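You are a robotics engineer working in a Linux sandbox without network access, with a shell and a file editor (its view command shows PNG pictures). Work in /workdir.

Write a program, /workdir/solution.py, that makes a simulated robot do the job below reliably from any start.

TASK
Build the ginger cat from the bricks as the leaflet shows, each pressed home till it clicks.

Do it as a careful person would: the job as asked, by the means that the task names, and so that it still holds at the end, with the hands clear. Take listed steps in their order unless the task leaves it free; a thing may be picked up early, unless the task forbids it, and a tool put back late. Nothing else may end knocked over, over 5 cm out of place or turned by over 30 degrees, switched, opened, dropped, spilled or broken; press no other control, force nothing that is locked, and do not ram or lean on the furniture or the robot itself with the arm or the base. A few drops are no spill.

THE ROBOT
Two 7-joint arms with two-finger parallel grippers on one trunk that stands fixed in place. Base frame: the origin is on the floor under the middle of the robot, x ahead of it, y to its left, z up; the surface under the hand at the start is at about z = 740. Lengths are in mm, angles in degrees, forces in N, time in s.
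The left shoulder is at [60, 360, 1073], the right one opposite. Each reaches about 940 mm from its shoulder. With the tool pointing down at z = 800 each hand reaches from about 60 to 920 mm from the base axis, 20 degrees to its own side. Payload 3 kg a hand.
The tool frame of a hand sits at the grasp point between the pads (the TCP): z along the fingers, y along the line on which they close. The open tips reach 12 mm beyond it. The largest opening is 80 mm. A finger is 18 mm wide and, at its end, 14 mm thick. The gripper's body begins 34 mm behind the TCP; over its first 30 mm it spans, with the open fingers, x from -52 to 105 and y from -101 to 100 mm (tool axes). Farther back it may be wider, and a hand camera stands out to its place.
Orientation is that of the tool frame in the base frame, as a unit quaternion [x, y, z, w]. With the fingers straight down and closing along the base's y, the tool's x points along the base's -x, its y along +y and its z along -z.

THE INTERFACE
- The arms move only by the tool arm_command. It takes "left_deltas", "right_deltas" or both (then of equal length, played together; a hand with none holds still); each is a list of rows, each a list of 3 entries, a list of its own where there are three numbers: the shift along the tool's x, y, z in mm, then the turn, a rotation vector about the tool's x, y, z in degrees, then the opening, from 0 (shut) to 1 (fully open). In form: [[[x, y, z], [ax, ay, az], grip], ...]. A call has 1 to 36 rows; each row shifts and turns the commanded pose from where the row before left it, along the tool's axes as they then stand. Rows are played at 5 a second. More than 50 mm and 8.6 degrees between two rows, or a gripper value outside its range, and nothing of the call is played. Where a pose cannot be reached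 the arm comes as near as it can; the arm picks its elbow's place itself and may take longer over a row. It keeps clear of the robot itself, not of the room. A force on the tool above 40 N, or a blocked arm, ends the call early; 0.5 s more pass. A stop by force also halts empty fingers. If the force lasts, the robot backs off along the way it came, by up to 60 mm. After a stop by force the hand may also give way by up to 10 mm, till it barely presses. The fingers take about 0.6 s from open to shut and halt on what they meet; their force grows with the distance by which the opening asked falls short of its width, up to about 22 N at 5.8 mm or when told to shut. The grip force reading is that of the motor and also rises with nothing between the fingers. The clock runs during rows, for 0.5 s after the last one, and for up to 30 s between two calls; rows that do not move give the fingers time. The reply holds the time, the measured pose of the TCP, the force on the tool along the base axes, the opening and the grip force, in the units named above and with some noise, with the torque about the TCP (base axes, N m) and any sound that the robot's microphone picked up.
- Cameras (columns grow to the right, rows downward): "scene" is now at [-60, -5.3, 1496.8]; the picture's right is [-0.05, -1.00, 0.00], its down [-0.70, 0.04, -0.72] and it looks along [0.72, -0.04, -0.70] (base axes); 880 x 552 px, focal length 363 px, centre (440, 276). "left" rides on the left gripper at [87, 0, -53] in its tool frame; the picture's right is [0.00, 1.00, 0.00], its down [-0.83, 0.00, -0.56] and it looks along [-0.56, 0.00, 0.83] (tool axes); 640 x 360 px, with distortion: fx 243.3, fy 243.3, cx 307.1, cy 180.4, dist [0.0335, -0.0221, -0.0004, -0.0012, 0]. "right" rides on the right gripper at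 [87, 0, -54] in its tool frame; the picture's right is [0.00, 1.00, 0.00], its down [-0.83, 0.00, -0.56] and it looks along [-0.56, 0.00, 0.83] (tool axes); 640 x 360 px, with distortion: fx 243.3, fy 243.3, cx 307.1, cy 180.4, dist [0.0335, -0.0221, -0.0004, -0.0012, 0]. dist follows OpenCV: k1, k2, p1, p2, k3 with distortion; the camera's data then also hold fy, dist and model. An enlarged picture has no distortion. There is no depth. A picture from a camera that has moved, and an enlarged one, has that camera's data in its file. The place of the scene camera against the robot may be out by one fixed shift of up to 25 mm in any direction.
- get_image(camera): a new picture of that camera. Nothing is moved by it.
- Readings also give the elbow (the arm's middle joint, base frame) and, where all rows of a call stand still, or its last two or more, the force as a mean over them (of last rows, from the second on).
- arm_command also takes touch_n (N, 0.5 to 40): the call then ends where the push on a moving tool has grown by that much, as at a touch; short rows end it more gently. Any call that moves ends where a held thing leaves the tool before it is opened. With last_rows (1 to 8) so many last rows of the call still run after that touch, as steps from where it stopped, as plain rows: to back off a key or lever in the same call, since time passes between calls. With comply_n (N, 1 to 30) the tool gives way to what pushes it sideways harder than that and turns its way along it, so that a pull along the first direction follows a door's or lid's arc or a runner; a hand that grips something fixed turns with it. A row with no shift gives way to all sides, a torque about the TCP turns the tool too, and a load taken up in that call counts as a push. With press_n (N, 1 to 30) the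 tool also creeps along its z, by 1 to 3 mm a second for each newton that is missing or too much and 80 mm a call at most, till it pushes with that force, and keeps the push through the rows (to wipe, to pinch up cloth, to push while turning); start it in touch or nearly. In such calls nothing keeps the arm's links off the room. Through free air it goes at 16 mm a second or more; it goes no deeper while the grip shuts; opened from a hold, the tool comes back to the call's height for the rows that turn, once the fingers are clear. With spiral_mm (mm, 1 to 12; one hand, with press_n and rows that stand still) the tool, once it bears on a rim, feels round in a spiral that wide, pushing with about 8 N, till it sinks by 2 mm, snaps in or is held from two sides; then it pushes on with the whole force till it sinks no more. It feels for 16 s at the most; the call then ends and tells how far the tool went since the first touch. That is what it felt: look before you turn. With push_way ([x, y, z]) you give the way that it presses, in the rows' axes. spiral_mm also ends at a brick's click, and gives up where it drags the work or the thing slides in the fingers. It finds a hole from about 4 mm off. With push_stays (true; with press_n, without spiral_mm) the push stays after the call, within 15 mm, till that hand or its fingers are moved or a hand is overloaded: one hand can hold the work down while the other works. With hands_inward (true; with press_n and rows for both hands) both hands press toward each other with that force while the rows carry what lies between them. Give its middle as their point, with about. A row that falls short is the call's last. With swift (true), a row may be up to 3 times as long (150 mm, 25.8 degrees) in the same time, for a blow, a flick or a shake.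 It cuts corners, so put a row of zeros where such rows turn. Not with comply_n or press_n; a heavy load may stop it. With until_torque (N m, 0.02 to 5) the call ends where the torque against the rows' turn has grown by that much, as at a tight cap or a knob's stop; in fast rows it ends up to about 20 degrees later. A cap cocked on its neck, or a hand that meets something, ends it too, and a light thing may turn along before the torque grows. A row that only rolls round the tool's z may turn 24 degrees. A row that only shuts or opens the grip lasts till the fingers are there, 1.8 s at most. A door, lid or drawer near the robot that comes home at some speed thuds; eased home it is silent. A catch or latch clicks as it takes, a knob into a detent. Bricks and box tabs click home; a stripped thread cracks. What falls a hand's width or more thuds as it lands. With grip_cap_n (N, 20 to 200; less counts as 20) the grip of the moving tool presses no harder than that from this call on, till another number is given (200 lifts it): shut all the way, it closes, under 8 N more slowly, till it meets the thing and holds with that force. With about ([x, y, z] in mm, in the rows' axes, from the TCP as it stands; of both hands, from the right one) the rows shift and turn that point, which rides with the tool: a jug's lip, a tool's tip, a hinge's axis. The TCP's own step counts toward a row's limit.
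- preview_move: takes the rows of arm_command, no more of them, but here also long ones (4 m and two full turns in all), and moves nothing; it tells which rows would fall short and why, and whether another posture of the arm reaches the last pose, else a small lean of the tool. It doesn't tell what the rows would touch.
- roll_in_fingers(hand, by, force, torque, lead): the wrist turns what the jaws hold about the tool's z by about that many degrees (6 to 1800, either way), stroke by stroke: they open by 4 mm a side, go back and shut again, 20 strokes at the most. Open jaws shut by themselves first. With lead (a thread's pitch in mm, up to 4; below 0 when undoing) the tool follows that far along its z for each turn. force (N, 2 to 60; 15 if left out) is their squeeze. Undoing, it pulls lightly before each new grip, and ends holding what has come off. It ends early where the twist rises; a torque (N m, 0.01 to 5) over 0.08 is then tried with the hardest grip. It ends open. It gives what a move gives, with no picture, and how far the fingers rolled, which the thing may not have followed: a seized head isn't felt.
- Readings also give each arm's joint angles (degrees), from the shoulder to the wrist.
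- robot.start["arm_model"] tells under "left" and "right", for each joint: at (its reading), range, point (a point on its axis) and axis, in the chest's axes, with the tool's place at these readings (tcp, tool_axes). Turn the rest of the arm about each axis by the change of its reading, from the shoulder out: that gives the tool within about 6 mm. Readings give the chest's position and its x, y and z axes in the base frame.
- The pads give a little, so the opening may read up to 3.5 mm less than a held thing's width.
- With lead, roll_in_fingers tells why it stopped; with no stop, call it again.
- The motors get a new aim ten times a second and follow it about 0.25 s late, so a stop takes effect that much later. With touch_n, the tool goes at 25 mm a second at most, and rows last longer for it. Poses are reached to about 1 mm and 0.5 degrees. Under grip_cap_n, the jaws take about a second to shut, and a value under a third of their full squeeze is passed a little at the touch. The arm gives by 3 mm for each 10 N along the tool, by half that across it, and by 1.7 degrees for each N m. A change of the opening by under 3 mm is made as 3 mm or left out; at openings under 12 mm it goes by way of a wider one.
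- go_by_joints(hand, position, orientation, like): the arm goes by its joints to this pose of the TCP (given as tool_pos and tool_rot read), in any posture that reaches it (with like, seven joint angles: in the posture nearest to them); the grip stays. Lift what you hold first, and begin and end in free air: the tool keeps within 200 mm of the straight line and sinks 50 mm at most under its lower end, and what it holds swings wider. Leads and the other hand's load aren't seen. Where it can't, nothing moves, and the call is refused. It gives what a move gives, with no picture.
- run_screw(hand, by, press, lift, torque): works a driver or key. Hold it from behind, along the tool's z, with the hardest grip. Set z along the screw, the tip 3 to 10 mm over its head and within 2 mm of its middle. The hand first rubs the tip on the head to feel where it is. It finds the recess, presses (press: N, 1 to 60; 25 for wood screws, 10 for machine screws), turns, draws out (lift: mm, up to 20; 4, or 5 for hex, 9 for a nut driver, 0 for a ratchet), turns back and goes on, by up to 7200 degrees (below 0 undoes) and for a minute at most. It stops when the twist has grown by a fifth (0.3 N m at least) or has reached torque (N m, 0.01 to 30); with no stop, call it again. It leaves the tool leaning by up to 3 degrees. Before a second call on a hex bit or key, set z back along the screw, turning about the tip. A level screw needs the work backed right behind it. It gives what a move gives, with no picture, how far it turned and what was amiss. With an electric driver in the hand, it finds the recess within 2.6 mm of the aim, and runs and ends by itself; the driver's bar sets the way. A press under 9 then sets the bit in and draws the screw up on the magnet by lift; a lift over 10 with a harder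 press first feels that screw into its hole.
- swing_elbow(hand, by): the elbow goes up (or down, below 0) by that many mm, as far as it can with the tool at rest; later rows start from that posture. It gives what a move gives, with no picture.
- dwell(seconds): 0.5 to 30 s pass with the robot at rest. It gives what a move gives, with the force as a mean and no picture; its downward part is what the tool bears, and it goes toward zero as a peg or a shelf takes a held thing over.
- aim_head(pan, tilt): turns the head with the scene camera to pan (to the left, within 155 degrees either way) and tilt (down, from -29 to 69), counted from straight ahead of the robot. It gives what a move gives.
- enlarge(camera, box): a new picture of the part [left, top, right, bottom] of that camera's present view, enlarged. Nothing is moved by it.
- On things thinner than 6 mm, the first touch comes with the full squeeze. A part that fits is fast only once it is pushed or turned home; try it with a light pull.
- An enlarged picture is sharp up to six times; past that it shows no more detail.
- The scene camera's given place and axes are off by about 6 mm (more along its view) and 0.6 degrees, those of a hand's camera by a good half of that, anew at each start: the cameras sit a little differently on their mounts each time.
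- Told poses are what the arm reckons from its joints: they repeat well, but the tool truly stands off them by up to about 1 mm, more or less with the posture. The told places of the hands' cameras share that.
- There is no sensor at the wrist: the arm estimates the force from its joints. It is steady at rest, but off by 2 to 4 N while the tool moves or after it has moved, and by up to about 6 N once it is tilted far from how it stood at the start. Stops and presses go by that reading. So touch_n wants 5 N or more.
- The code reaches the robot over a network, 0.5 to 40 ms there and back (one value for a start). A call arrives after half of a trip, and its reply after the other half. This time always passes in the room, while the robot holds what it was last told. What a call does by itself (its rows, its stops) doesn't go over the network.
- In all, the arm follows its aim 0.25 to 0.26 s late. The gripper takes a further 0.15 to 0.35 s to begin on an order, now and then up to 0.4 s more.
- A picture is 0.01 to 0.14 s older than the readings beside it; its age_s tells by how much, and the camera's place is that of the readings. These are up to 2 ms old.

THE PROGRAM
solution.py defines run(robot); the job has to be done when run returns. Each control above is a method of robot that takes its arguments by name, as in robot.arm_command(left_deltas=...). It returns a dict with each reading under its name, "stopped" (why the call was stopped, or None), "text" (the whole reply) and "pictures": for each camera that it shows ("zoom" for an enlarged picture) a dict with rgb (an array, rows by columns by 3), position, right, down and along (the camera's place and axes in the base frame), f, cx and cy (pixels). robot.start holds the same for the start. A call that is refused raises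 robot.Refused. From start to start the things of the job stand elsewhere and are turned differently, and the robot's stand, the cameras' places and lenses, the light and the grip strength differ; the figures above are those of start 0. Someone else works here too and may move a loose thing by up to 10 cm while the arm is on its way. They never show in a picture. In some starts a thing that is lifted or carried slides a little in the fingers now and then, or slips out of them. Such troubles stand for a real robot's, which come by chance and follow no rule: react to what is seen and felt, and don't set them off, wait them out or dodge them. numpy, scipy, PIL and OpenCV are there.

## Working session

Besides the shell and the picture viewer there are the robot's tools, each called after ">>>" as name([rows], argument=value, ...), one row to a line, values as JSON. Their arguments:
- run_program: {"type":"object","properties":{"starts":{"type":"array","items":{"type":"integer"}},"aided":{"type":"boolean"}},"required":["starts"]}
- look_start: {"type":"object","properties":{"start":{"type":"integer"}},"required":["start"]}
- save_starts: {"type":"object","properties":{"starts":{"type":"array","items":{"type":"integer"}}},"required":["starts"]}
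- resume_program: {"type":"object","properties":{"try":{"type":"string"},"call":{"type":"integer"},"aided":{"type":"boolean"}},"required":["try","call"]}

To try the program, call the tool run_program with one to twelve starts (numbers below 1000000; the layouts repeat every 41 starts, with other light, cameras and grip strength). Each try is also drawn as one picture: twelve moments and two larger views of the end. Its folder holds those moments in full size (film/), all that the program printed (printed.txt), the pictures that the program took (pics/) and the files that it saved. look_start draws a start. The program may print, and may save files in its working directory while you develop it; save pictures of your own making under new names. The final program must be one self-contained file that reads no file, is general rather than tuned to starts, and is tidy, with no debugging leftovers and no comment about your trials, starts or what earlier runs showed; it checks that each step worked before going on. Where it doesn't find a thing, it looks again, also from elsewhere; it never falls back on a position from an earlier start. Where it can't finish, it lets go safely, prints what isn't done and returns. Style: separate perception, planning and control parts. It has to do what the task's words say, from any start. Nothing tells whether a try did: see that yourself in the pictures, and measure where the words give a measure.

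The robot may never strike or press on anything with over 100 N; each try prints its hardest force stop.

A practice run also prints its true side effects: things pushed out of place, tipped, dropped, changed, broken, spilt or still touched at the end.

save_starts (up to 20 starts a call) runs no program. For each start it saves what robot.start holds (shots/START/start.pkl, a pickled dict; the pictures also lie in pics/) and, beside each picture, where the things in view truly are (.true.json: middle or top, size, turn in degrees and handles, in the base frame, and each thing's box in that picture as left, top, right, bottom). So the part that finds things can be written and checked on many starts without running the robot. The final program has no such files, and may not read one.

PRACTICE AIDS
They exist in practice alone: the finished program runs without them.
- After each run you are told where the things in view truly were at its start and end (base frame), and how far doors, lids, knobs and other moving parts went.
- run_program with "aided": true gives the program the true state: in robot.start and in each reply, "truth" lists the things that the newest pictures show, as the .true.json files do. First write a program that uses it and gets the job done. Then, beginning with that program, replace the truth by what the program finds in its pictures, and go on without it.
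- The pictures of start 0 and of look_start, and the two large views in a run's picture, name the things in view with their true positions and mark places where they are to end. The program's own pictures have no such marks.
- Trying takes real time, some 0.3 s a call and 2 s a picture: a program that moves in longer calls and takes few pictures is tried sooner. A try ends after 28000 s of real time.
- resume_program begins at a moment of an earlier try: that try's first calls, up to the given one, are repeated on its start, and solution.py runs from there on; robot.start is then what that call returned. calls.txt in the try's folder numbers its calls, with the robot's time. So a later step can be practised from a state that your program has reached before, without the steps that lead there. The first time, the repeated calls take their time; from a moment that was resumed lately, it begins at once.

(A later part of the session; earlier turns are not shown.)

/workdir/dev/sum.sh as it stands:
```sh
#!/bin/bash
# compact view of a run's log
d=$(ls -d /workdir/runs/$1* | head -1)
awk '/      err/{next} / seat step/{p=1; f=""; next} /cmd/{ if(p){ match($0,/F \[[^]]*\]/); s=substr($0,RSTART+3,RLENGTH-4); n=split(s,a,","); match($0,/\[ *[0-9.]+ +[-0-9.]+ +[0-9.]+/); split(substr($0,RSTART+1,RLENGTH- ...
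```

```bash
cd /workdir; cat src/c_fit.py src/d_detect.py
```

```text
# ======================================================================================
# Perception: pictures and the fitting of edge models
# ======================================================================================

BODY_EDGE, STUD_RIM, STUD_HOLE = range(3)


class View:
    """A picture without distortion, with its camera and what is known to block its sight."""

    def __init__(self, picture, correction):
        self.rgb = np.asarray(picture["rgb"], np.float32)
        self.size = np.array(self.rgb.shape[1::-1])
        self.f = float(picture["f"])
        self.centre = np.array([picture["cx"], picture["cy"]], float) - PIXEL_SHIFT
        self.told = camera_pose(picture)
        self.pose = self.told @ correction
        self.tool = None
        self.blockers = []
        self.tensor, self.directions = self._edge_maps()

    def _edge_maps(self):
        """The colour gradient's tensor, and the edges as vectors of twice their angle."""
        smooth = cv2.GaussianBlur(self.rgb, (0, 0), 0.9)
        dx = cv2.Sobel(smooth, cv2.CV_32F, 1, 0, scale=1 / 8)
        dy = cv2.Sobel(smooth, cv2.CV_32F, 0, 1, scale=1 / 8)
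        tensor = np.stack([(dx * dx).sum(2), (dx * dy).sum(2), (dy * dy).sum(2)], axis=2)
        light = cv2.GaussianBlur(self.rgb.max(axis=2), (0, 0), 12) + 40
        tensor /= (light * light)[..., None]
        doubled = np.stack([tensor[..., 0] - tensor[..., 2], 2 * tensor[..., 1]], axis=2)
        strength = np.sqrt(np.linalg.norm(doubled, axis=2, keepdims=True)) + 1e-9
        return tensor, doubled / (strength * (strength + EDGE_CONTRAST))

    @property
    def eye(self):
        return self.pose[:3, 3]

    def behind(self, solids):
        """The same view, with these bodies in the way as well."""
        view = copy.copy(self)
        view.blockers = self.blockers + list(solids)
        return view

    def project(self, points):
        local = (np.asarray(points) - self.eye) @ self.pose[:3, :3]
        return self.centre + self.f * local[..., :2] / np.maximum(local[..., 2:], 1.0)

    def on_level(self, pixels, z):
        """Where the rays through these pixels meet the level z."""
        flat = (np.asarray(pixels, float) - self.centre) / self.f
        rays = np.concatenate([flat, np.ones_like(flat[..., :1])], axis=-1) @ self.pose[:3, :3].T
        return self.eye + rays * (z - self.eye[2]) / np.minimum(rays[..., 2:], -1e-3)

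    def scale(self, point):
        """Pixels for each mm at this point."""
        return self.f / max((point - self.eye) @ self.pose[:3, 2], 1.0)

    def shows(self, points, border=2):
        pixels = self.project(points)
        shown = np.all((pixels > border) & (pixels < self.size - 1 - border), axis=1)
        for solid in self.blockers:
            shown &= ~solid.hides(points, self.eye)
        return shown

    def outline(self, corners):
        return cv2.convexHull(self.project(corners).clip(-9999, 9999).astype(np.float32))[:, 0]

    def mask(self, corner_sets, grow=0):
        """The pixels that these convex bodies cover."""
        mask = np.zeros(self.rgb.shape[:2], np.uint8)
        for corners in corner_sets:
            fill(mask, self.outline(corners))
        return widen(mask, grow) > 0


PIXEL_SHIFT = 0.5
EDGE_CONTRAST = 0.012


def camera_pose(picture):
    pose = shift(*picture["position"])
    axes = np.column_stack([picture[name] for name in ("right", "down", "along")])
    pose[:3, :3] = Rotation.from_matrix(axes).as_matrix()
    return pose


def fill(mask, polygon):
    cv2.fillConvexPoly(mask, np.round(polygon * 16).astype(np.int32), 1, shift=4)


def widen(mask, pixels):
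    """Grows a mask by so many pixels, or shrinks it if they are below 0."""
    radius = int(round(abs(pixels)))
    disc = cv2.getStructuringElement(cv2.MORPH_ELLIPSE, (2 * radius + 1,) * 2)
    return (cv2.dilate if pixels > 0 else cv2.erode)(mask.astype(np.uint8), disc)


def sample(image, pixels):
    """The image between its pixels; pixels has the shape (n, m, 2)."""
    return cv2.remap(image, pixels.astype(np.float32), None, cv2.INTER_LINEAR)


class Model:
    """The edges of bodies and studs that move as one, as points with their tangents."""

    def __init__(self, solids, studs=()):
        self.solids, self.studs = solids, np.reshape(studs, (-1, 3))
        rows = [row for solid in self.solids for row in self._body_rows(solid)]
        rows += [row for stud in self.studs for row in self._stud_rows(stud)]
        table = np.array(rows)
        self.points, self.tangents = table[:, 0:3], table[:, 3:6]
        self.faces, self.sort = table[:, 6:12].reshape(-1, 2, 3), table[:, 12]
        tops = self.points[self.sort == STUD_RIM]
        self.corners = np.vstack([solid.corners for solid in self.solids] + [tops])
        self.middle = (self.corners.min(axis=0) + self.corners.max(axis=0)) / 2

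    @staticmethod
    def _body_rows(solid, spacing=2.0):
        for start, end, first, second in solid.edges():
            length = np.linalg.norm(end - start)
            count = max(int(length / spacing), 2)
            for share in (np.arange(count) + 0.5) / count:
                point = start + share * (end - start)
                yield [*point, *(end - start) / length, *first, *second, BODY_EDGE]

    @staticmethod
    def _stud_rows(foot, count=12):
        for angle in (np.arange(count) + 0.5) * 2 * np.pi / count:
            out = np.array([np.cos(angle), np.sin(angle), 0])
            for radius, sort in ((STUD_RADIUS, STUD_RIM), (HOLE_RADIUS, STUD_HOLE)):
                point = foot + radius * out + [0, 0, STUD_HEIGHT]
                yield [*point, -out[1], out[0], 0, 0, 0, 1, 0, 0, 1, sort]

    def facing(self, eye):
        """The indices of the edge points that the model does not hide from this eye."""
        rays = eye - self.points
        rays /= np.linalg.norm(rays, axis=1, keepdims=True)
        index = np.flatnonzero((np.einsum("nfk,nk->nf", self.faces, rays) > 0.02).any(axis=1))
        for solid in self.solids:
            index = index[~solid.hides(self.points[index], eye)]
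        body = index[self.sort[index] == BODY_EDGE]
        points, rays = self.points[body, None], rays[body, None]
        rise = self.studs[:, 2] + STUD_HEIGHT * 0.8 - points[..., 2]
        passing = points[..., :2] + rays[..., :2] * (rise / np.maximum(rays[..., 2], 0.05))[..., None]
        near = np.linalg.norm(passing - self.studs[:, :2], axis=2) < STUD_RADIUS + 0.5
        return np.setdiff1d(index, body[(near & (rise > 0)).any(axis=1)])


@lru_cache(maxsize=None)
def piece_model(kind):
    return Model([kind.body], kind.studs)


@lru_cache(maxsize=None)
def cat_model(count):
    """The base with the first so many pieces on it."""
    parts = cat_parts(count)
    return Model([kind.body.moved(seat) for kind, seat in parts],
                 np.vstack([apply(seat, kind.studs) for kind, seat in parts]))


@lru_cache(maxsize=None)
def leaflet_model():
    """The sheet's outline and that of the green view from above on it."""
    return Model([Solid(box(depths, *sides)).moved(SHEET)
                  for depths, sides in (((0, 0.4), SHEET_SIZE), ((-0.4, 0), SHEET_PLAN_VIEW))])


@dataclass
class Fit:
    """A model's pose, how well the picture bears its edges out, and the share of them in view."""
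    pose: np.ndarray
    support: float
    shown: float


class EdgeFitter:
    """Moves a model till its edges lie on those of a picture.

    Moves are six numbers: shifts along and turns about the model's own axes, at its middle.
    """

    def __init__(self, view, model, pose):
        self.view, self.model, self.pose = view, model, pose
        self.pick_edges()

    def pick_edges(self):
        facing = self.model.facing(apply(inverse(self.pose), self.view.eye))
        self.index = facing[self.view.shows(apply(self.pose, self.model.points[facing]))]
        self.shown = len(self.index) / max(len(facing), 1)

    def moved(self, move):
        return self.pose @ shift(*self.model.middle) @ from_vector(move) @ shift(*-self.model.middle)

    def layout(self, stride=1):
        """The edge points in the picture, their normals, and their travel for each move."""
        index = self.index[::stride]
        points = self.model.points[index]
        pixels = self.view.project(apply(self.pose, points))
        along = self.view.project(apply(self.pose, points + 0.1 * self.model.tangents[index])) - pixels
        normals = along[:, ::-1] * [1, -1] / (np.linalg.norm(along, axis=1, keepdims=True) + 1e-9)
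        travel = [self.view.project(apply(self.moved(move), points)) - pixels for move in np.eye(6) * 0.1]
        return pixels, normals, np.stack(travel, axis=2) / 0.1

    @staticmethod
    def agreement(directions, pixels, normals):
        """How well the picture's edges agree with the model's, for each set of pixels."""
        doubled = np.column_stack([normals[:, 0] ** 2 - normals[:, 1] ** 2, 2 * normals.prod(axis=1)])
        return np.einsum("mnk,nk->mn", sample(directions, pixels), doubled)

    def search(self, spans, step=0.8):
        """Tries a grid of moves within these spans and takes the best."""
        if len(self.index) < 12:
            return self
        pixels, normals, travel = self.layout(stride=2 * (len(self.index) // 700) + 1)
        radius = np.linalg.norm(self.model.corners - self.model.middle, axis=1).max()
        steps = [step] * 3 + [1.5 * np.degrees(step / radius)] * 3
        axes = [np.arange(-round(span / size), round(span / size) + 1) * size for span, size in zip(spans, steps)]
        moves = np.array(list(itertools.product(*axes)), np.float32)
        blur = 0.4 * step * self.view.scale(self.pose[:3, 3])
        directions = cv2.GaussianBlur(self.view.directions, (0, 0), blur)
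        rates = travel.reshape(-1, 6).T.astype(np.float32)
        scores = [self.agreement(directions, pixels + (chunk @ rates).reshape(len(chunk), -1, 2), normals).mean(1)
                  for chunk in np.array_split(moves, len(moves) // 1000 + 1)]
        self.pose = self.moved(moves[np.argmax(np.concatenate(scores))])
        self.pick_edges()
        return self

    def offsets(self, pixels, normals, reach):
        """How far along its normal each point finds an edge, and how clear that edge is."""
        along = np.linspace(-1.5, 1.5, 25) * reach
        tensor = sample(self.view.tensor, pixels[:, None] + along[:, None] * normals[:, None])
        nx, ny = normals[:, :1], normals[:, 1:]
        profile = np.sqrt(np.maximum(
            nx * nx * tensor[..., 0] + 2 * nx * ny * tensor[..., 1] + ny * ny * tensor[..., 2], 0))
        profile = cv2.GaussianBlur(profile, (7, 1), 0.4 / (along[1] - along[0]))
        left, middle, right = profile[:, :-2], profile[:, 1:-1], profile[:, 2:]
        clear = middle / (middle + 2 * EDGE_CONTRAST) * ((middle >= left) & (middle > right))
        best = np.argmax(clear * np.exp(-(along[1:-1] / reach) ** 2), axis=1)
        at = np.arange(len(best)), best
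        bend = np.maximum(2 * middle[at] - left[at] - right[at], 1e-9)
        fine = np.clip((right[at] - left[at]) / (2 * bend), -0.5, 0.5)
        return along[best + 1] + fine * (along[1] - along[0]), clear[at] ** 2

    def refine(self, freedom, reaches=(1.0, 0.8, 0.6, 0.5, 0.4, 0.4)):
        """Least squares on the nearest edges. freedom: how far each move may be off beforehand."""
        stiffness = np.diag(1 / np.maximum(freedom, 1e-4) ** 2)
        total = np.zeros(6)
        scale = self.view.scale(self.pose[:3, 3])
        for reach in reaches if len(self.index) >= 12 else ():
            reach = max(reach * scale, 1.3)
            pixels, normals, travel = self.layout()
            offsets, clear = self.offsets(pixels, normals, reach)
            rates = np.einsum("nk,nkm->nm", normals, travel)
            move = np.zeros(6)
            for _ in range(4):
                weights = clear / (1 + ((offsets - rates @ move) / (0.4 * reach)) ** 2) ** 2
                move = np.linalg.solve((rates.T * weights) @ rates + stiffness,
                                       (rates.T * weights) @ offsets - stiffness @ total)
            total += move
            self.pose = self.moved(move)
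        return self

    def result(self):
        if len(self.index) < 12:
            return Fit(self.pose, 0.0, self.shown)
        pixels, normals, _ = self.layout()
        agreement = self.agreement(self.view.directions, pixels[None], normals)[0]
        body = self.model.sort[self.index] == BODY_EDGE
        support = np.mean([agreement[group].mean() for group in (body, ~body) if group.sum() >= 6])
        return Fit(self.pose, float(support), self.shown)


ON_TABLE = (9, 9, 0, 0, 0, 9)
UNBOUND = (9, 9, 9, 9, 9, 9)


# ======================================================================================
# Perception: finding the pieces, the base and the leaflet
# ======================================================================================

FAMILY = {"white": "white", "green": "green", "orange": "warm", "red": "warm", "brown": "warm"}
TABLE_TONES = np.array([0.07, -0.2, 5.0])


class Colours:
    """A picture's pixels sorted by their colour against that of the table round them."""

    def __init__(self, view):
        logs = np.log(cv2.GaussianBlur(view.rgb, (0, 0), 1.2) + 6)
        tones = np.dstack([logs[..., 0] - logs[..., 1], logs[..., 2] - logs[..., 1], logs[..., 0]])
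        plain = np.all(np.abs(tones - TABLE_TONES)[..., :2] < (0.36, 0.38), axis=2) & (view.rgb.max(axis=2) > 55)
        typical = np.median(tones[plain], axis=0) if plain.any() else TABLE_TONES
        bare = plain & np.all(np.abs(tones - typical)[..., :2] < (0.1, 0.11), axis=2)
        reach = 25 * view.scale(view.on_level(view.size / 2, TABLE_Z))
        for _ in range(2):
            self.tones = tones - self._spread(tones, bare, typical, reach)
            bare &= self.tones[..., 1] < 0.025
        red, blue, light = self.tones.transpose(2, 0, 1)
        self.table = self._largest_hull(bare)
        grey = (np.abs(red) < 0.2) & (light > -0.9)
        lit = widen(grey & (blue > 0.06), -2)
        near_lit = cv2.distanceTransform(1 - lit, cv2.DIST_L2, 3) < 0.6 * reach
        shaded = grey & near_lit & (cv2.GaussianBlur(blue.clip(-0.05, 0.08), (0, 0), 1.5) > 0.022)
        self.masks = {"warm": red > 0.22, "green": red < -0.25, "white": shaded}

    @staticmethod
    def _spread(tones, bare, typical, reach, thin=8):
        """The table's tones, carried over the things that lie on it."""
        weighted = np.dstack([tones * bare[..., None], bare]).astype(np.float32)
        small = cv2.resize(weighted, None, fx=1 / thin, fy=1 / thin, interpolation=cv2.INTER_AREA)
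        small = cv2.GaussianBlur(small, (0, 0), max(reach / thin, 1.0))
        mean = (small[..., :3] + 1e-3 * typical) / (small[..., 3:] + 1e-3)
        return cv2.resize(mean.astype(np.float32), tones.shape[1::-1])

    @staticmethod
    def _largest_hull(mask):
        hull = np.zeros(mask.shape, np.uint8)
        for blob in blobs(widen(mask, -2), 1)[:1]:
            fill(hull, cv2.convexHull(cv2.findNonZero(blob.astype(np.uint8)))[:, 0])
        return hull > 0

    def name(self, region):
        """The colour of a region of the picture."""
        if not region.any():
            return None
        red, blue, light = np.median(self.tones[region], axis=0)
        if red < -0.2:
            return "green"
        if red < 0.15:
            return "white" if blue > 0.02 else None
        if light < -0.5 and red < 1.0:
            return "brown"
        return "red" if red > 0.7 and blue > -0.35 * red else "orange"


def blobs(mask, least):
    """The connected parts of a mask with at least so many pixels, the largest first."""
    _, labels, stats, _ = cv2.connectedComponentsWithStats(mask.astype(np.uint8))
    areas = stats[1:, cv2.CC_STAT_AREA]
    return [labels == 1 + i for i in np.argsort(-areas)[:40] if areas[i] >= least]


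def centre_of(blob):
    return np.argwhere(blob).mean(axis=0)[::-1]


@dataclass(eq=False)
class Piece:
    """A loose piece where it was last seen."""
    kind: Kind
    pose: np.ndarray
    support: float = 0.0

    @property
    def corners(self):
        return apply(self.pose, piece_model(self.kind).corners)

    @property
    def bounds(self):
        return self.kind.bounds.moved(self.pose)

    @property
    def radius(self):
        return np.linalg.norm(self.kind.half)

    @property
    def standing(self):
        """Whether it is on the table, the right way up."""
        return tilt_of(self.pose) < 0.5 and abs(self.pose[2, 3] - TABLE_Z) < 0.5

    def overlaps(self, other):
        return self.bounds.distance(other.bounds.corners.mean(axis=0)) < 3


class Silhouettes:
    """Lays the outlines of models over one blob, seen from above on the level z, 1 mm a cell."""

    def __init__(self, view, blob, unknown, z, margin):
        self.eye, self.z = view.eye, z
        rim = view.on_level(cv2.convexHull(cv2.findNonZero(blob.astype(np.uint8)))[:, 0], z)[:, :2]
        self.spot = (rim.min(axis=0) + rim.max(axis=0)) / 2
        reach = np.minimum(rim.max(axis=0) - self.spot, 200) + margin
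        self.origin = self.spot - reach
        xs, ys = np.meshgrid(*(start + np.arange(2 * size) for start, size in zip(self.origin, reach)))
        pixels = view.project(np.dstack([xs, ys, np.full_like(xs, z)]))
        self.worth = sample(np.where(blob, 1, np.where(unknown, 0, -1)).astype(np.float32), pixels)
        self.worth /= max(self.worth.clip(min=0).sum(), 1)

    def best(self, model, rest):
        """The best place for a model that rests in this way, with the share of the blob it explains."""
        pose = shift(*self.spot, self.z) @ rest
        rays = apply(pose, model.corners) - self.eye
        cast = self.eye[:2] + rays[:, :2] * (self.z - self.eye[2]) / rays[:, 2:]
        low = cast.min(axis=0)
        size = (np.ceil(cast.max(axis=0) - low) + 1).astype(int)[::-1]
        if np.any(size > self.worth.shape):
            return -np.inf, pose
        stamp = np.zeros(size, np.uint8)
        fill(stamp, cv2.convexHull((cast - low).astype(np.float32))[:, 0])
        _, score, _, at = cv2.minMaxLoc(cv2.matchTemplate(self.worth, stamp.astype(np.float32), cv2.TM_CCORR))
        parallax = (self.eye[2] - apply(pose, model.middle)[2]) / (self.eye[2] - self.z)
        return score, shift(*(self.origin + at - low) * parallax) @ pose

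    def ranked(self, model, rests, count):
        return sorted((self.best(model, rest) for rest in rests), key=lambda found: -found[0])[:count]


def upright(period, step=9):
    return [turn(z=yaw) for yaw in range(0, period, step)]


def explain_blob(view, colours, blob, unknown, family):
    """The piece that best accounts for a blob, or for a part of it."""
    shapes = {(kind.form, kind.columns): kind for kind in KINDS if FAMILY[kind.colour] == family}
    silhouettes = Silhouettes(view, blob, unknown, TABLE_Z, 30)
    guesses = [(score, kind, pose) for kind in shapes.values()
               for score, pose in silhouettes.ranked(piece_model(kind), upright(kind.period), 4 if kind.period > 180 else 2)]
    top = max(score for score, _, _ in guesses)
    best, best_merit = None, 0.0
    for score, shape, pose in guesses:
        if score < 0.62 * top:
            continue
        fit = EdgeFitter(view, piece_model(shape), pose).search((3, 3, 0, 0, 0, 8)).refine(ON_TABLE).result()
        region = view.mask([apply(fit.pose, shape.body.corners)])
        kind = Kind(colours.name(region & ~unknown), shape.form, shape.columns)
        inside, outside = (region & blob).sum(), (region & ~blob & ~unknown).sum()
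        merit = fit.support + 0.5 * (inside - outside) / (blob.sum() * top)
        if kind in KINDS and fit.support > 0.55 and fit.shown > 0.6 and inside > 1.5 * outside and merit > best_merit:
            best, best_merit = Piece(kind, fit.pose, fit.support), merit
    return best


def find_pieces(view, known):
    """The loose pieces in a picture. known: corner sets of other things that it may show."""
    colours = Colours(view)
    unknown = view.mask([solid.corners for solid in view.blockers] + list(known), 2)
    pieces = []
    for family, mask in colours.masks.items():
        queue = blobs(widen(widen(mask & ~unknown, -1), 1), 60)
        while queue:
            blob = queue.pop()
            spot = view.on_level(centre_of(blob), TABLE_Z + FLAT)
            area = blob.sum() / view.scale(spot) ** 2
            cut = blob[[0, -1]].any() or blob[:, [0, -1]].any()
            if cut or not (200 < area < 12000 and colours.table[blob].mean() > 0.3):
                continue
            piece = explain_blob(view, colours, blob, unknown, family)
            if piece:
                pieces.append(piece)
                taken = view.mask([piece.corners], view.scale(spot))
                unknown |= taken
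                queue += blobs(widen(widen(blob & ~taken, -2), 2), 60)
    return pieces


@lru_cache(maxsize=None)
def tipped_rests(kind):
    """A piece tipped over each of its edges by several angles, with its lowest corner on the level 0."""
    rests = []
    for edge, angle in itertools.product(range(0, kind.period, 90), (0, 20, 42, 66, 90, 120, 155, 180)):
        tipped = turn(y=angle) @ turn(z=edge)
        corners = apply(tipped, piece_model(kind).corners)
        rests.append(shift(*-apply(tipped, piece_model(kind).middle)[:2], -corners[:, 2].min()) @ tipped)
    return rests


def stray_blobs(view, colours, kind, known):
    """The patches of a piece's colour that the known things, pairs of kind and pose, do not explain."""
    family = FAMILY[kind.colour]
    scale = view.scale(view.on_level(view.size / 2, TABLE_Z))
    alike = [apply(pose, piece_model(other).corners) for other, pose in known if FAMILY[other.colour] == family]
    fingers = [solid.corners for solid in view.blockers]
    mask = colours.masks[family] & ~view.mask(alike + fingers, 2 * scale)
    found = blobs(widen(widen(mask, -1.5 * scale), 1.5 * scale), 80 * scale ** 2)
    return [blob for blob in found if blob.sum() < 15000 * scale ** 2]


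def levels_under(view, blob, solids):
    """The heights at which the thing that makes this blob might rest."""
    levels = {TABLE_Z}
    for solid in solids:
        top = solid.corners[:, 2].max()
        middle = view.on_level(centre_of(blob), top + 8)
        if solid.distance(middle - [0, 0, 9]) < 14 and all(other.distance(middle) > 0 for other in solids):
            levels.add(round(top))
    return levels


def find_stray(view, kind, known, guesses=()):
    """A piece that may lie in any way, also on other things, or None. guesses: poses to try as well."""
    colours, model = Colours(view), piece_model(kind)
    solids = [other.bounds.moved(pose) for other, pose in known]
    patches = stray_blobs(view, colours, kind, known)
    hiding = [solid for solid, (other, _) in zip(solids, known) if other != BASE or kind.colour == BASE.colour]
    unknown = view.mask([solid.corners for solid in view.blockers + hiding], 2)
    poses = list(guesses)
    for blob in patches[:2]:
        ranked = []
        for level in levels_under(view, blob, solids):
            silhouettes = Silhouettes(view, blob, unknown, level, 30)
            for rest in tipped_rests(kind):
                ranked += silhouettes.ranked(model, [spin @ rest for spin in upright(360, 12)], 3)
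        poses += [pose for _, pose in sorted(ranked, key=lambda found: -found[0])[:60]]
    coloured, covered = colours.masks[FAMILY[kind.colour]], view.mask([solid.corners for solid in view.blockers], 2)
    view = view.behind(hiding)
    best, best_merit = None, 0.0
    for pose in poses:
        fitter = EdgeFitter(view, model, pose).search((2.4, 2.4, 2.4, 0, 0, 0))
        fitter.refine(UNBOUND, (2.5, 2, 1.5, 1.2)).pick_edges()
        fit = fitter.refine(UNBOUND).result()
        corners, region = apply(fit.pose, model.corners), view.mask([apply(fit.pose, kind.body.corners)])
        sunk = max([TABLE_Z - corners[:, 2].min()] + [-solid.distance(corners).min() - STUD_HEIGHT for solid in solids])
        if fit.support < 0.5 or fit.shown < 0.4 or sunk > 3 or colours.name(region & ~covered) != kind.colour:
            continue
        merit = fit.support + 0.5 * max([(region & blob).sum() / blob.sum() for blob in patches], default=0)
        merit -= (region & ~coloured & ~unknown).sum() / region.sum()
        if merit > best_merit and not any(solid.distance(apply(fit.pose, model.middle)) < 0 for solid in solids):
            best, best_merit = fit, merit
    if best and tilt_of(best.pose) < 6 and abs(best.pose[2, 3] - TABLE_Z) < 2.5:
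        level = level_pose(*best.pose[:2, 3], TABLE_Z, yaw_of(best.pose))
        best = EdgeFitter(view, model, level).refine(ON_TABLE, (2, 1.5, 1, 0.6, 0.4)).result()
    return best and Piece(kind, best.pose, best.support)


def find_base(view, count=0, height_doubt=0.0):
    """The base with so many pieces on it, wherever it is in the picture, or None."""
    colours = Colours(view)
    coloured = colours.masks["warm"] | colours.masks["white"] if count else False
    green = colours.masks["green"]
    unknown = view.mask([solid.corners for solid in view.blockers], 2) | coloured | green
    heights = TABLE_Z + np.linspace(-height_doubt, height_doubt, 7 if height_doubt else 1)
    model, fits = cat_model(count), []
    for blob in blobs(widen(widen(widen(green, 3), -6), 3), 200)[:3]:
        if blob.sum() / view.scale(view.on_level(centre_of(blob), TABLE_Z)) ** 2 < 2500:
            continue
        rough = Silhouettes(view, blob, unknown, TABLE_Z, 90).ranked(cat_model(0), upright(180, 4), 1)[0][1]
        rests = [turn(z=yaw_of(rough) + change) for change in np.arange(-6, 7, 1.5)]
        guesses = [Silhouettes(view, blob, unknown, z, 90).ranked(cat_model(0), rests, 1)[0] for z in heights]
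        for _, pose in sorted(guesses, key=lambda guess: -guess[0])[:2]:
            for flip in (0, 180) if count else (0,):
                fitter = EdgeFitter(view, model, pose @ turn(z=flip))
                fitter.search((5, 5, height_doubt / 3, 0, 0, 1.5), 1.2)
                fitter.refine(UNBOUND if height_doubt else ON_TABLE, (1.2, 1, 1, 0.8, 0.6, 0.5, 0.4))
                fits.append(fitter.result())
    best = max(fits, key=lambda fit: fit.support, default=None)
    return best if best and best.support > 0.55 and best.shown > 0.5 else None


def find_leaflet(view):
    """The leaflet's pose, found from the green view from above that is printed on it, or None."""
    mark = apply(SHEET, [0, *np.mean(SHEET_PLAN_VIEW, axis=1)])
    fits = []
    for blob in blobs(widen(Colours(view).masks["green"], 1), 150)[:4]:
        spot = view.on_level(centre_of(blob), TABLE_Z + mark[2])
        for yaw in range(-48, 49, 8):
            fitter = EdgeFitter(view, leaflet_model(), level_pose(*spot, yaw) @ shift(*-mark))
            fitter.search((21, 15, 0, 0, 0, 4), 3.0).refine(ON_TABLE, (4, 3, 2, 2))
            fits.append(fitter.result())
    best = max(fits, key=lambda fit: fit.support * fit.shown, default=None)
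    return best if best and best.support > 0.5 and best.shown > 0.45 else None
```

```bash
cd /workdir; ls runs; ls runs/018_start1 runs/018_start1/pics | head -30; cat dev/x6.py; cat dev/err.py; cat dev/state.py; head -c 1500 runs/018_start1/calls.txt
```

```text
002_start0
003_start0
003_start1
003_start2
003_start3
003_start4
003_start7
004_start0
005_start0
006_start0
006_start1
006_start10
006_start2
006_start3
006_start4
006_start5
006_start7
007_start0
008_start0
009_start0
010_start0
011_start0
012_start0
013_start0
014_start0
015_start0
016_start41
017_start11
017_start12
017_start13
017_start14
017_start15
017_start6
017_start8
017_start9
018_start1
018_start2
018_start3
018_start41
019_start1
019_start2
019_start3
019_start41
runs/018_start1:
calls.txt
film
film.png
log.txt
pics
printed.txt
seats.pkl
solution.py
states.pkl
views.pkl

runs/018_start1/pics:
000_left.json
000_left.png
000_right.json
000_right.png
000_scene.json
000_scene.png
004_zoom.json
004_zoom.png
007_zoom.json
007_zoom.png
009_zoom.json
009_zoom.png
012_zoom.json
012_zoom.png
015_zoom.json
015_zoom.png
017_zoom.json

def _pattern(name):
    if name == 'P0':
        r = np.r_[np.linspace(0, 1.7, 17), np.linspace(1.7, 0, 7), 0]; a = np.arange(len(r)) * np.pi / 4; d = 2.4
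    if name == 'P1':
        r = np.r_[np.linspace(0.8, 2.3, 26), np.linspace(2.0, 0, 6), 0]; a = np.arange(len(r)) * np.pi / 4; d = 2.4
    if name == 'P2':
        r = np.r_[np.linspace(0.6, 2.0, 26), np.linspace(1.7, 0, 6), 0]; a = np.arange(len(r)) * np.pi / 4; d = 1.7
    if name == 'P3':
        k = np.arange(11); pts = np.linspace(1.8, 2.5, 11) * np.exp(1j * k * np.radians(150)); pts = np.r_[0, pts, 0]
        z = np.interp(np.arange(0, 12.1, 0.4), np.arange(13), pts.real) + 1j * np.interp(np.arange(0, 12.1, 0.4), np.arange(13), pts.imag)
        z = np.r_[z[1:], 0]; r, a, d = abs(z), np.angle(z), 2.4
    return r, a, d
def _rub(arm, touch, name):
    r, a, d = _pattern(name)
    centre = arm.pressing(touch, d)
    down = tool_path(arm.aim, shift(z=1) @ touch, arm.side, (0.5, 1)) + [arm.pressing(touch, 1)]
    arm.play(down + [shift(q * np.cos(b), q * np.sin(b)) @ centre for q, b in zip(r, a)])
_BIAS = []
def _rel(self, step, hold): return to_vector(inverse(self.table.base @ step.seat) @ self.arms['right'].pose @ hold)
def _aim(self, step, hold, rise, d): return self.table.base @ shift(*d, rise) @ step.seat @ inverse(hold)
def _seatx(self, step, hold):
    arm = self.arms['right']; i = STEPS.index(step)
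    bias = np.mean(_BIAS, axis=0) if _BIAS else np.zeros(2)
    if i == 2:
        # slip test
        arm.move([_aim(self, step, hold, 6, bias + (2.5, 0))], stride=4)
        b0 = self.table.base
        for y in (0, 1, 2, 3, 1.5, 0, -1.5, -3):
            g = arm.pressing(b0 @ shift(*(bias + (2.5, y)), STUD_HEIGHT) @ step.seat @ inverse(hold), 2.4)
            arm.play([g, g]); h = self.look_at_seat(step, hold)
            log('SLIP', y, 'tool', to_vector(inverse(b0 @ step.seat) @ arm.pose @ hold)[:3], 'base', to_vector(inverse(b0) @ self.table.base)[[0, 1, 5]], 'F', arm.force)
        arm.move([shift(z=6) @ arm.aim, _aim(self, step, hold, 9, bias)], stride=4)
        hold = self.look_at_seat(step, hold)
        rng = np.random.default_rng(1)
        for k in range(12):
            d = (1.0, 1.6)[k % 2] * np.array([np.cos(k * 2.618), np.sin(k * 2.618)]) * (1 if k < 12 else -1)
            for name in ('P0', 'P1', 'P2', 'P3'):
                d = -d
                b0 = self.table.base; c = arm.clicks
                _rub(arm, _aim(self, step, hold, STUD_HEIGHT, bias + d), name)
                rel = _rel(self, step, hold); F = arm.force[2]
                if arm.clicks > c: raise RuntimeError('clicked')
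                arm.move([shift(z=4) @ arm.aim, _aim(self, step, hold, 9, bias)], stride=4)
                hold = self.look_at_seat(step, hold)
                log('TRIAL', name, d, 'rel', rel[:3], 'F', F, 'base', to_vector(inverse(b0) @ self.table.base)[[0, 1, 5]])
    for attempt in range(6):
        _rub(arm, _aim(self, step, hold, STUD_HEIGHT, bias), 'P1')
        sunk = arm.press(FORCE_PER_STUD * studs_under(step) + 5, 30)
        hold = self.look_at_seat(step, hold)
        log('AFTER', i, sunk, _rel(self, step, hold))
        if sunk > 0.9:
            _BIAS.append(_rel(self, step, hold)[:2])
            if i == 2: raise RuntimeError('done')
            return True
        arm.move([_aim(self, step, hold, 9, bias)], stride=4)
        hold = self.look_at_seat(step, hold)
    raise RuntimeError('no')
Builder.seat = _seatx
import pickle,sys,re,glob,numpy as np
sys.path.insert(0,'/workdir/dev')
from lib import *
from viz import views
np.set_printoptions(precision=1,suppress=True,linewidth=200,sign=' ',floatmode='fixed')
def loadall(p):
    L=[]
    with open(p,'rb') as f:
        while True:
            try: L.append(pickle.load(f))
            except EOFError: return L
for run in (sys.argv[1:] if __name__=="__main__" else []):
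    d=glob.glob(f'/workdir/runs/{run}*')[0]; S=loadall(d+'/seats.pkl'); V=loadall(d+'/views.pkl')
    cmds={}
    for l in open(d+'/log.txt'):
        m=re.match(r'\[(\d+)\]\s+cmd r (\d+) t\d+ \[([^]]*)\] F \[([^]]*)\](.*)',l)
        if m: cmds[int(m[1])]=(int(m[2]),np.array(m[3].split(),float),np.array(m[4].split(','),float),m[5])
    print(run)
    for s in S:
        n=s['n']
        if n+1 not in cmds or cmds[n+1][0]<20: continue
        st=STEPS[s['step']]; k=n+1; click=False
        while k+1 in cmds and k<n+8 and cmds[k][0]!=4 and not (cmds[k][0]==3): click|='click' in cmds[k][3]; k+=1
        T=lambda k: tool_pose(cmds[k][1][:3],cmds[k][1][3],cmds[k][1][4:])
        after=([v for v in V if v['n']>k][1:] or V[-1:])[0]['base']
        seat=s['base']@st.seat@turn(z=st.yaw); seat2=after@st.seat@turn(z=st.yaw); H=s['hold']@turn(z=st.yaw)
        print('%2d'%s['step'],'*' if click else ' ','rub',to_vector(inverse(seat)@T(n+1)@H)[:3],'F%.1f'%cmds[n+1][2][2],'end',to_vector(inverse(seat)@T(k)@H)[:3],'base',to_vector(inverse(seat)@seat2)[[0,1,2,5]],'vis',to_vector(inverse(seat2)@T(k)@H)[[0,1,2,5]] if click else '')
#!/usr/bin/env python3
import sys,pickle,glob,base64
d=glob.glob(f'/workdir/runs/{sys.argv[1]}*')[0]; S=[]
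with open(d+'/states.pkl','rb') as f:
    while True:
        try: S.append(pickle.load(f))
        except EOFError: break
if len(sys.argv)<3: print(d,[(n,l) for n,l,_ in S])
else:
    n,l,b=[s for s in S if str(s[0])==sys.argv[2] or s[1]==sys.argv[2]][0]
    open('/workdir/dev/S.py','w').write(f'\n_STATE = ({n}, {base64.b64encode(b)!r})\n'); print(d.split('/')[-1],n,l)
1 2.8 s arm_command
2 5.3 s arm_command
3 5.3 s enlarge
4 11.9 s arm_command
5 12.0 s enlarge
6 14.3 s arm_command
7 14.3 s enlarge
8 17.9 s arm_command
9 17.9 s enlarge
10 23.4 s arm_command
11 23.4 s enlarge
12 26.9 s arm_command
13 26.9 s enlarge
14 32.2 s arm_command
15 35.9 s arm_command
16 36.0 s enlarge
17 38.8 s arm_command
18 38.9 s enlarge
19 41.7 s arm_command
20 41.7 s enlarge
21 45.8 s arm_command
22 45.8 s enlarge
23 46.9 s enlarge
24 48.8 s enlarge
25 50.6 s enlarge
26 53.5 s enlarge
27 62.0 s arm_command
28 62.0 s enlarge
29 68.0 s arm_command
30 70.5 s arm_command
31 72.1 s arm_command
32 75.6 s arm_command
33 78.0 s arm_command
34 79.5 s arm_command
35 81.3 s arm_command
36 88.2 s arm_command
37 88.2 s enlarge
38 90.3 s arm_command
39 92.9 s arm_command
40 94.6 s arm_command
41 96.8 s arm_command
42 103.3 s arm_command
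43 107.6 s arm_command
44 107.6 s enlarge
45 113.2 s arm_command
46 119.9 s arm_command
47 120.0 s enlarge
48 122.3 s arm_command
49 124.9 s arm_command
50 126.6 s arm_command
51 128.8 s arm_command
52 135.3 s arm_command
53 139.6 s arm_command
54 139.7 s enlarge
55 145.0 s arm_command
56 151.6 s arm_command
57 151.6 s enlarge
58 153.3 s arm_command
59 155.9 s arm_command
60 157.5 s arm_command
61 160.6 s arm_command
62 163.0 s arm_command
63 164.5 s arm_command
64 166.3 s arm_command
65 172.3 s arm_command
66 175.4 s arm_command
67 175.4 s enlarge
68 176.8 s arm_command
69 179.3 s arm_command
70 180.9 s arm_command
71 183.9 s arm_command
72 1
```

```bash
cd /workdir; dev/sum.sh 018_start3 170 | sed -n 1,140p
```

```text
[29] survey 20 leaflet [898.53 47.19 740. -19.08 -0. 0. ] 
[31] look_at_piece -> <white 2x2 brick [ 728.93 -237.92 740. 12.49 0. 0. ] 0.86>
[31] add <add <white 2x2 brick [ 728.93 -237.92 740. 12.49 0. 0. ] 0.86> <grasp right [ 728.93 -237.92 758.9 102.49 0. 0. ] open 44 cost 1.1> end None>
[36] read_hold slid [-0.6 0.34 -0.32 0.04 -0. 0.1 ] sup 0.77 shown 0.89
[36] seat hold [-0.6 -0.34 19.22 -0.1 -0. -0.04] base moved [-0.08 -0.38 0.04 -0. 0. -0.01] rel [ -0.16 -70.01 34.04 -0.38 0.11 0.47]
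[38] read_hold slid [-0.19 -0.02 -0.14 -0.03 0.05 -0.04] sup 0.80 shown 0.94
[38] seat hold [-0.78 -0.32 19.37 -0.07 0.05 -0. ] base moved [ 0.37 0.34 0.07 -0. -0. -0. ] rel [ 0.32 -0.4 11.97 0.02 0.19 0.13]
 forces 4@769.6 17@769.5 0@769.4
[41] press -> 0.10000000000002274
[43] read_hold slid [ 0.07 -0.02 0.07 -0.09 0.05 0.02] sup 0.80 shown 0.94
[43] seat hold [-0.71 -0.3 19.3 -0.08 0.1 0.09] base moved [ 0.39 -0.87 -0.08 -0. -0. -0.08] rel [-0.2 0.77 12.4 0.07 0.1 -0.22]
[45] cmd r 9 t96 [698.3 -79.8 765.6 75.46 0.03 -0.41] F [1.41, -0.89, 14.12] o 30.7 33.8 click
[46] press -> 2.8999999999999773
[49] rise_on_seat -> 0.09857021556922518
[51] look_at_piece -> <white 2x2 brick [ 580.88 -307.57 740. 23.55 0. 0. ] 0.84>
[51] add <add <white 2x2 brick [ 580.88 -307.57 740. 23.55 0. 0. ] 0.84> <grasp right [ 580.88 -307.57 758.9 23.55 0. -0. ] open 44 cost 0.9> end None>
[56] read_hold slid [-0.05 0.25 -0.4 -0.13 -0.19 -0.12] sup 0.79 shown 0.90
[56] seat hold [-0.05 -0.25 19.3 0.12 -0.19 0.13] base moved [-0.06 0.07 -0.24 -0. 0. -0.01] rel [ 0.15 -69.93 33.71 -0.06 -0.11 -0.43]
[58] read_hold slid [ 0.17 0.06 0.16 0.16 0.09 -0.05] sup 0.80 shown 0.94
[58] seat hold [ 0.12 -0.31 19.14 0.17 -0.1 -0.03] base moved [-0.02 0. 0.09 -0. 0. 0.07] rel [ 0.1 -0.02 12.08 0.12 -0.02 -0.04]
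 forces 4@768.6 13@765.5* 2@765.5
[61] press -> 3.1000000000000227
[64] rise_on_seat -> 0.03339374870847678
[66] look_at_piece -> <orange 2x2 brick [ 577.95 -393.9 740. 85.02 0. -0. ] 0.86>
[66] add <add <orange 2x2 brick [ 577.95 -393.9 740. 85.02 0. -0. ] 0.86> <grasp right [ 577.95 -393.9 758.9 85.02 0. -0. ] open 44 cost 0.6> end None>
[71] read_hold slid [-0.73 0.36 -0.08 0. 0.11 -0.09] sup 0.78 shown 0.90
[71] seat hold [-0.73 -0.36 18.98 0.09 0.11 -0. ] base moved [ 0.47 0.14 -0.04 -0. 0. -0. ] rel [ -0.83 -70.25 13.6 0.23 0.14 0.16]
[73] read_hold slid [ 0.08 -0.08 0.05 -0.05 -0.01 -0.03] sup 0.78 shown 0.94
[73] seat hold [-0.65 -0.28 18.93 0.12 0.1 0.05] base moved [-0.2 -0.19 0.34 -0. 0. -0. ] rel [ 0.67 0.14 11.24 0.19 0.16 0.13]
 forces 4@788.2 17@788.1 3@788.1
[76] press -> 0.10000000000002274
[78] read_hold slid [ 0.19 -0.02 0.08 0.01 -0.18 -0.01] sup 0.74 shown 0.95
[78] seat hold [-0.46 -0.26 18.85 0.13 -0.08 0.04] base moved [-0.53 -0.54 -0.17 -0. -0. -0.12] rel [ 0.99 0.12 12.21 0.07 -0.01 0.12]
[81] press -> 0.0
[83] read_hold slid [-0.05 0. -0.04 0.03 -0. -0.06] sup 0.74 shown 0.95
[83] seat hold [-0.51 -0.26 18.89 0.19 -0.08 0.01] base moved [-1.02 -0.48 -0.1 0. -0. -0.2 ] rel [ 1.29 0.27 12.38 -0.24 -0.01 0.21]
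[85] cmd r 10 t174 [694.7 -79.4 784.2 75.46 0.21 -0.27] F [3.57, 1.56, 15.82] o 31.0 34.2 click
[86] press -> 3.099999999999909
[89] rise_on_seat -> -0.04559591248255401
[92] look_at_piece -> <orange 2x2 brick [769.92 41.98 740. 28.41 0. -0. ] 0.85>
[92] carry <carry <orange 2x2 brick [769.92 41.98 740. 28.41 0. -0. ] 0.85> <grasp left [769.92 41.98 753.6 -61.59 -0. -0. ] open 44 cost 3.2> end [589.54 -17.43 753.9 -6
[95] set_down <carry <orange 2x2 brick [769.92 41.98 740. 28.41 0. -0. ] 0.85> <grasp left [769.92 41.98 753.6 -61.59 -0. -0. ] open 44 cost 3.2> end [589.54 -17.43 753.9
[102] look_at_piece -> <orange 2x2 brick [589.73 -18.69 740. 28.47 0. -0. ] 0.84>
[102] add <add <orange 2x2 brick [589.73 -18.69 740. 28.47 0. -0. ] 0.84> <grasp right [589.73 -18.69 758.9 28.47 0. -0. ] open 44 cost 0.8> end None>
[107] read_hold slid [ 0.13 0.33 -0.76 -0.03 -0.32 -0.14] sup 0.79 shown 0.89
[107] seat hold [ 0.13 -0.33 19.66 0.14 -0.32 0.03] base moved [ 0.1 0.02 0.42 -0. 0. -0.01] rel [ 0.95 -70.08 13.36 -0.03 -0.38 -0.24]
[109] read_hold slid [ 0.23 -0.13 0.15 -0.02 -0.1 -0.07] sup 0.73 shown 0.94
[109] seat hold [ 0.36 -0.2 19.51 0.21 -0.42 0.05] base moved [ 0.07 0.15 -0.37 -0. 0. -0.01] rel [ 0.68 0.04 13.44 0.03 0.09 0.22]
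 forces 4@788. 13@784.8 18@784.8* 2@784.8
[113] press -> 3.2000000000000455
[116] rise_on_seat -> 0.02411153658204057
[118] look_at_piece -> <orange 2x6 brick [ 878.43 -341.25 740. 74.42 -0. 0. ] 0.80>
[118] push <push <orange 2x6 brick [ 878.43 -341.25 740. 74.42 -0. 0. ] 0.80> <grasp right [ 907.24 -349.29 767.44 164.42 -6.72 -24.08] open 0 cost 12.9> end [ 878.35 -34
[122] seek [ 849.53 -333.19 740. ]
[126] look_at_piece -> <orange 2x6 brick [ 858.04 -334.83 740. 74.56 0. -0. ] 0.82>
[126] carry <carry <orange 2x6 brick [ 858.04 -334.83 740. 74.56 0. -0. ] 0.82> <grasp right [ 857.81 -335.66 755.51 74.56 14.46 -3.99] open 44 cost 10.7> end [ 724.31 -2
[129] set_down <carry <orange 2x6 brick [ 858.04 -334.83 740. 74.56 0. -0. ] 0.82> <grasp right [ 857.81 -335.66 755.51 74.56 14.46 -3.99] open 44 cost 10.7> end [ 724.31
[135] look_at_piece -> <orange 2x6 brick [ 724.69 -271.46 740. 74.53 -0. -0. ] 0.86>
[135] add <add <orange 2x6 brick [ 724.69 -271.46 740. 74.53 -0. -0. ] 0.86> <grasp right [ 724.69 -271.46 758.9 74.53 -0. -0. ] open 44 cost 0.4> end None>
[140] read_hold slid [-0.33 0.37 -0.14 0.14 0.01 0.08] sup 0.78 shown 0.94
[140] seat hold [-0.33 -0.37 19.04 -0.08 0.01 -0.14] base moved [ 0.14 0.15 -0.12 -0. 0. -0.11] rel [ 0.03 -69.47 12.48 -0.17 0.07 0.12]
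[142] read_hold slid [ 0.3 -0.08 0.11 -0.05 -0.16 -0.07] sup 0.74 shown 0.86
[142] seat hold [-0.03 -0.29 18.94 -0.01 -0.15 -0.1 ] base moved [-0.28 -0.41 -0.2 0. -0. 0.08] rel [ 1.32 -0.26 12.52 0.13 -0.08 0. ]
 forces 4@806.9 21@803.7* 3@803.7
[145] press -> 3.199999999999932
[148] rise_on_seat -> 0.12505470782855355
[150] look_at_piece -> <white 2x2 brick [ 715.65 -390.22 740. 14.25 0. 0. ] 0.85>
[150] add <add <white 2x2 brick [ 715.65 -390.22 740. 14.25 0. 0. ] 0.85> <grasp right [ 715.65 -390.22 758.9 104.25 0. 0. ] open 44 cost 1.1> end None>
[155] read_hold slid [-0.62 0.37 -0.29 0.14 -0.09 -0.01] sup 0.76 shown 0.89
[155] seat hold [-0.62 -0.37 19.19 0.01 -0.09 -0.14] base moved [ 0.07 0.09 -0.13 0. 0. -0.07] rel [ 0.07 -70.23 11.79 -0.22 -0.16 0.11]
[157] read_hold slid [ 0.18 -0.08 0.09 -0.04 0.06 -0.12] sup 0.78 shown 0.94
[157] seat hold [-0.44 -0.29 19.09 0.14 -0.04 -0.1 ] base moved [ 0.09 -0.17 0.19 -0. -0. 0.1 ] rel [ 1.06 -0.92 12.09 0.1 -0.03 -0.07]
 forces 3@825.9 13@823.* 1@823.1
[160] press -> 2.8999999999999773
[163] rise_on_seat -> -0.09898572078043344
[165] look_at_piece -> <brown 2x2 brick [ 811.29 -279.52 740. 12.85 0. -0. ] 0.80>
[165] add <add <brown 2x2 brick [ 811.29 -279.52 740. 12.85 0. -0. ] 0.80> <grasp right [ 811.29 -279.52 758.9 102.85 -0. -0. ] open 44 cost 1.1> end None>
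[170] read_hold slid [-1.24 0.29 -1.14 -0.03 -0.26 -0.2 ] sup 0.74 shown 0.90
[170] seat hold [-1.24 -0.29 20.04 0.2 -0.26 0.03] base moved [ 0.42 -0.02 0.21 -0. 0. -0.16] rel [ -4.43 -70.1 11.35 -0. -0.42 0.02]
[172] read_hold slid [ 0.28 0.1 0.16 0.03 -0.16 0.01] sup 0.67 shown 0.82
[172] seat hold [-0.96 -0.39 19.88 0.19 -0.43 0. ] base moved [ 0.12 -0.12 -0.26 0. 0. 0.17] rel [-2.5 0.88 12.19 0.2 -0.04 -0.12]
 forces 3@826.5 13@823.4* 4@823.4
[175] press -> 3.1000000000000227
[178] rise_on_seat -> 0.006903675997932623
[180] look_at_piece -> <orange 2x3 brick [709.39 74.54 740. 89.83 -0. -0. ] 0.86>
[180] add <add <orange 2x3 brick [709.39 74.54 740. 89.83 -0. -0. ] 0.86> <grasp right [709.37 66.54 758.9 89.83 -0. -0. ] open 44 cost 0.9> end None>
[185] read_hold slid [-1.7 0.41 -0.25 0.07 -0.2 -0.16] sup 0.79 shown 0.93
[185] seat hold [-9.7 -0.41 19.15 0.16 -0.2 -0.07] base moved [ 0.29 -0.18 0.24 -0. 0. -0.15] rel [ -4.11 -70.11 12.36 -0.07 -0.39 -0.16]
[187] read_hold slid [ 0.2 -0.02 0.07 -0.07 0.04 0.01] sup 0.76 shown 0.87
[187] seat hold [-9.5 -0.39 19.08 0.16 -0.16 -0. ] base moved [ 0.03 0.06 -0.12 0. 0. 0.07] rel [-2.04 -0.41 12.05 0.16 0.13 -0.19]
 forces 3@825.9 11@822.9* 1@822.9
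[190] press -> 3.0
[193] rise_on_seat -> 0.1898827987254208
[195] look_at_piece -> <red 2x2 plate [ 780.2 -374.42 740. 15.17 0. 0. ] 0.86>
[195] add <add <red 2x2 plate [ 780.2 -374.42 740. 15.17 0. 0. ] 0.86> <grasp right [ 780.2 -374.42 753.6 15.17 0. -0. ] open 44 cost 1.1> end None>
[200] read_hold slid [-0.85 0.3 -0.31 -0.28 -0.05 -0.29] sup 0.78 shown 0.89
[200] seat hold [-0.85 -0.3 13.91 0.29 -0.05 0.28] base moved [ 0.11 0.2 0.34 0. 0. -0.07] rel [ -0.37 -69.07 10.54 -0.37 -0.09 -0.36]
[202] read_hold slid [ 0.56 0.03 0.34 -0.05 0.02 0.09] sup 0.73 shown 0.94
[202] seat hold [-0.29 -0.32 13.57 0.2 -0.03 0.33] base moved [-0.04 -0.18 0.09 -0. 0. 0.1 ] rel [ 0.72 -0.11 12.19 -0.01 -0.06 -0.32]
 forces 4@839.6 14@836.3* 5@836.3
[205] press -> 3.300000000000068
[208] rise_on_seat -> 0.05279344427867727
[210] look_at_piece -> <orange 2x2 tile [ 637.93 -412.63 740. 75.23 -0. -0. ] 0.90>
[210] add <add <orange 2x2 tile [ 637.93 -412.63 740. 75.23 -0. -0. ] 0.90> <grasp right [ 637.93 -412.63 753.6 75.23 -0. 0. ] open 44 cost 0.4> end None>
[215] read_hold slid [-0.59 0.38 -0.3 0.03 -0.18 -0.34] sup 0.91 shown 0.74
[215] seat hold [-0.59 -0.38 13.9 0.34 -0.18 -0.03] base moved [ 0.37 0.1 -0.08 -0. 0. -0.13] rel [ -0.85 -69.19 11.26 -0.21 -0.17 -0.43]
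[217] read_hold slid [ 0.22 -0.04 0.13 0.01 -0.12 -0.02] sup 0.78 shown 0.67
[217] seat hold [-0.37 -0.33 13.76 0.36 -0.3 -0.05] base moved [-0.44 -0.38 -0.29 -0. 0. 0.15] rel [ 0.5 0.44 12.18 0.11 -0.29 -0.05]
 forces 4@839.9 12@836.9* 2@836.9
[220] press -> 3.0
[223] rise_on_seat -> 0.3862678841616116
[226] look_at_piece -> <white 2x4 brick [696.43 193.06 740. 89.96 0. -0. ] 0.84>
[226] carry <carry <white 2x4 brick [696.43 193.06 740. 89.96 0. -0. ] 0.84> <grasp left [696.43 193.06 753.6 -0.04 -0. -0. ] open 76 cost 6.4> end [589.54 102.57 753.9 -
[229] set_down <carry <white 2x4 brick [696.43 193.06 740. 89.96 0. -0. ] 0.84> <grasp left [696.43 193.06 753.6 -0.04 -0. -0. ] open 76 cost 6.4> end [589.54 102.57 753.
[236] look_at_piece -> <white 2x4 brick [588.8 101.16 740. 90.37 0. 0. ] 0.85>
[236] add <add <white 2x4 brick [588.8 101.16 740. 90.37 0. 0. ] 0.85> <grasp right [588.8 101.16 758.9 90.37 0. 0. ] open 44 cost 0.8> end None>
[241] read_hold slid [-0.51 0.33 -0.45 -0.04 0.08 0.25] sup 0.76 shown 0.94
[241] seat hold [-0.51 -0.33 19.35 -0.25 0.08 0.04] base moved [ 0.2 -0.27 0.3 -0. -0. -0.13] rel [ 0.23 -69.44 11.26 0.2 0.09 0.19]
[243] read_hold slid [ 0.02 -0.04 0.05 0.01 0.03 -0.01] sup 0.78 shown 0.97
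[243] seat hold [-0.48 -0.29 19.3 -0.24 0.11 0.03] base moved [-0.15 0.11 -0.1 -0. 0. 0.11] rel [ 1.17 -0.59 11.96 0.24 0.15 0.12]
 forces 4@852.1 13@848.8* 1@848.9
[246] press -> 3.300000000000068
[249] rise_on_seat -> -0.05703794711075716
[251] look_at_piece -> <brown 1x2 brick [ 631.75 -275.19 740. 31.96 0. -0. ] 0.78>
[251] add <add <brown 1x2 brick [ 631.75 -275.19 740. 31.96 0. -0. ] 0.78> <grasp right [ 631.75 -275.19 758.9 31.96 0. -0. ] open 44 cost 0.7> end None>
[256] read_hold slid [-1.5 0.29 -0.92 0.05 -0.41 0.05] sup 0.75 shown 0.77
[256] seat hold [-1.5 -0.29 19.82 -0.04 -0.41 -0.05] base moved [ 0.4 -0.1 0.3 -0. 0. 0.09] rel [ -2. -69.53 11.07 0.15 -0.51 -0.46]
[258] read_hold slid [ 0.09 0.01 0.03 0.06 -0.19 0.02] sup 0.70 shown 0.89
[258] seat hold [-1.42 -0.3 19.78 -0.06 -0.6 -0.1 ] base moved [ 0.48 -0.42 -0.02 0. 0. -0.24] rel [ 0.51 -0.03 11.49 -0.02 -0.2 0.32]
 forces 3@846.3 13@846. 1@846.1
[261] press -> 0.2999999999999545
[263] read_hold slid [ 0.07 0.02 0.02 0.03 -0.06 -0.04] sup 0.66 shown 0.89
[263] seat hold [-1.34 -0.32 19.76 -0.02 -0.66 -0.13] base moved [ 0.47 -0.75 -0.03 0. -0. 0.1 ] rel [ 0.35 0.95 12.23 0.32 0.25 -0.29]
[266] press -> 0.10000000000002274
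[268] read_hold slid [-0.19 -0.05 -0.14 -0.04 -0.01 -0.07] sup 0.66 shown 0.89
[268] seat hold [-1.53 -0.27 19.9 0.05 -0.67 -0.09] base moved [-0.22 -0.55 0.28 0. 0. -0.02] rel [ 0.44 0.85 12.05 -0.16 0.2 0.15]
[270] cmd r 9 t539 [686.6 -63.6 842.2 75.46 1.08 -0.47] F [0.11, -0.98, 10.79] o 30.7 34.1 click
[271] press -> 3.199999999999932
[274] rise_on_seat -> -0.1513762665192644
[277] look_at_piece -> <orange 2x2 brick [760.91 169.96 740. 13.3 0. -0. ] 0.85>
```

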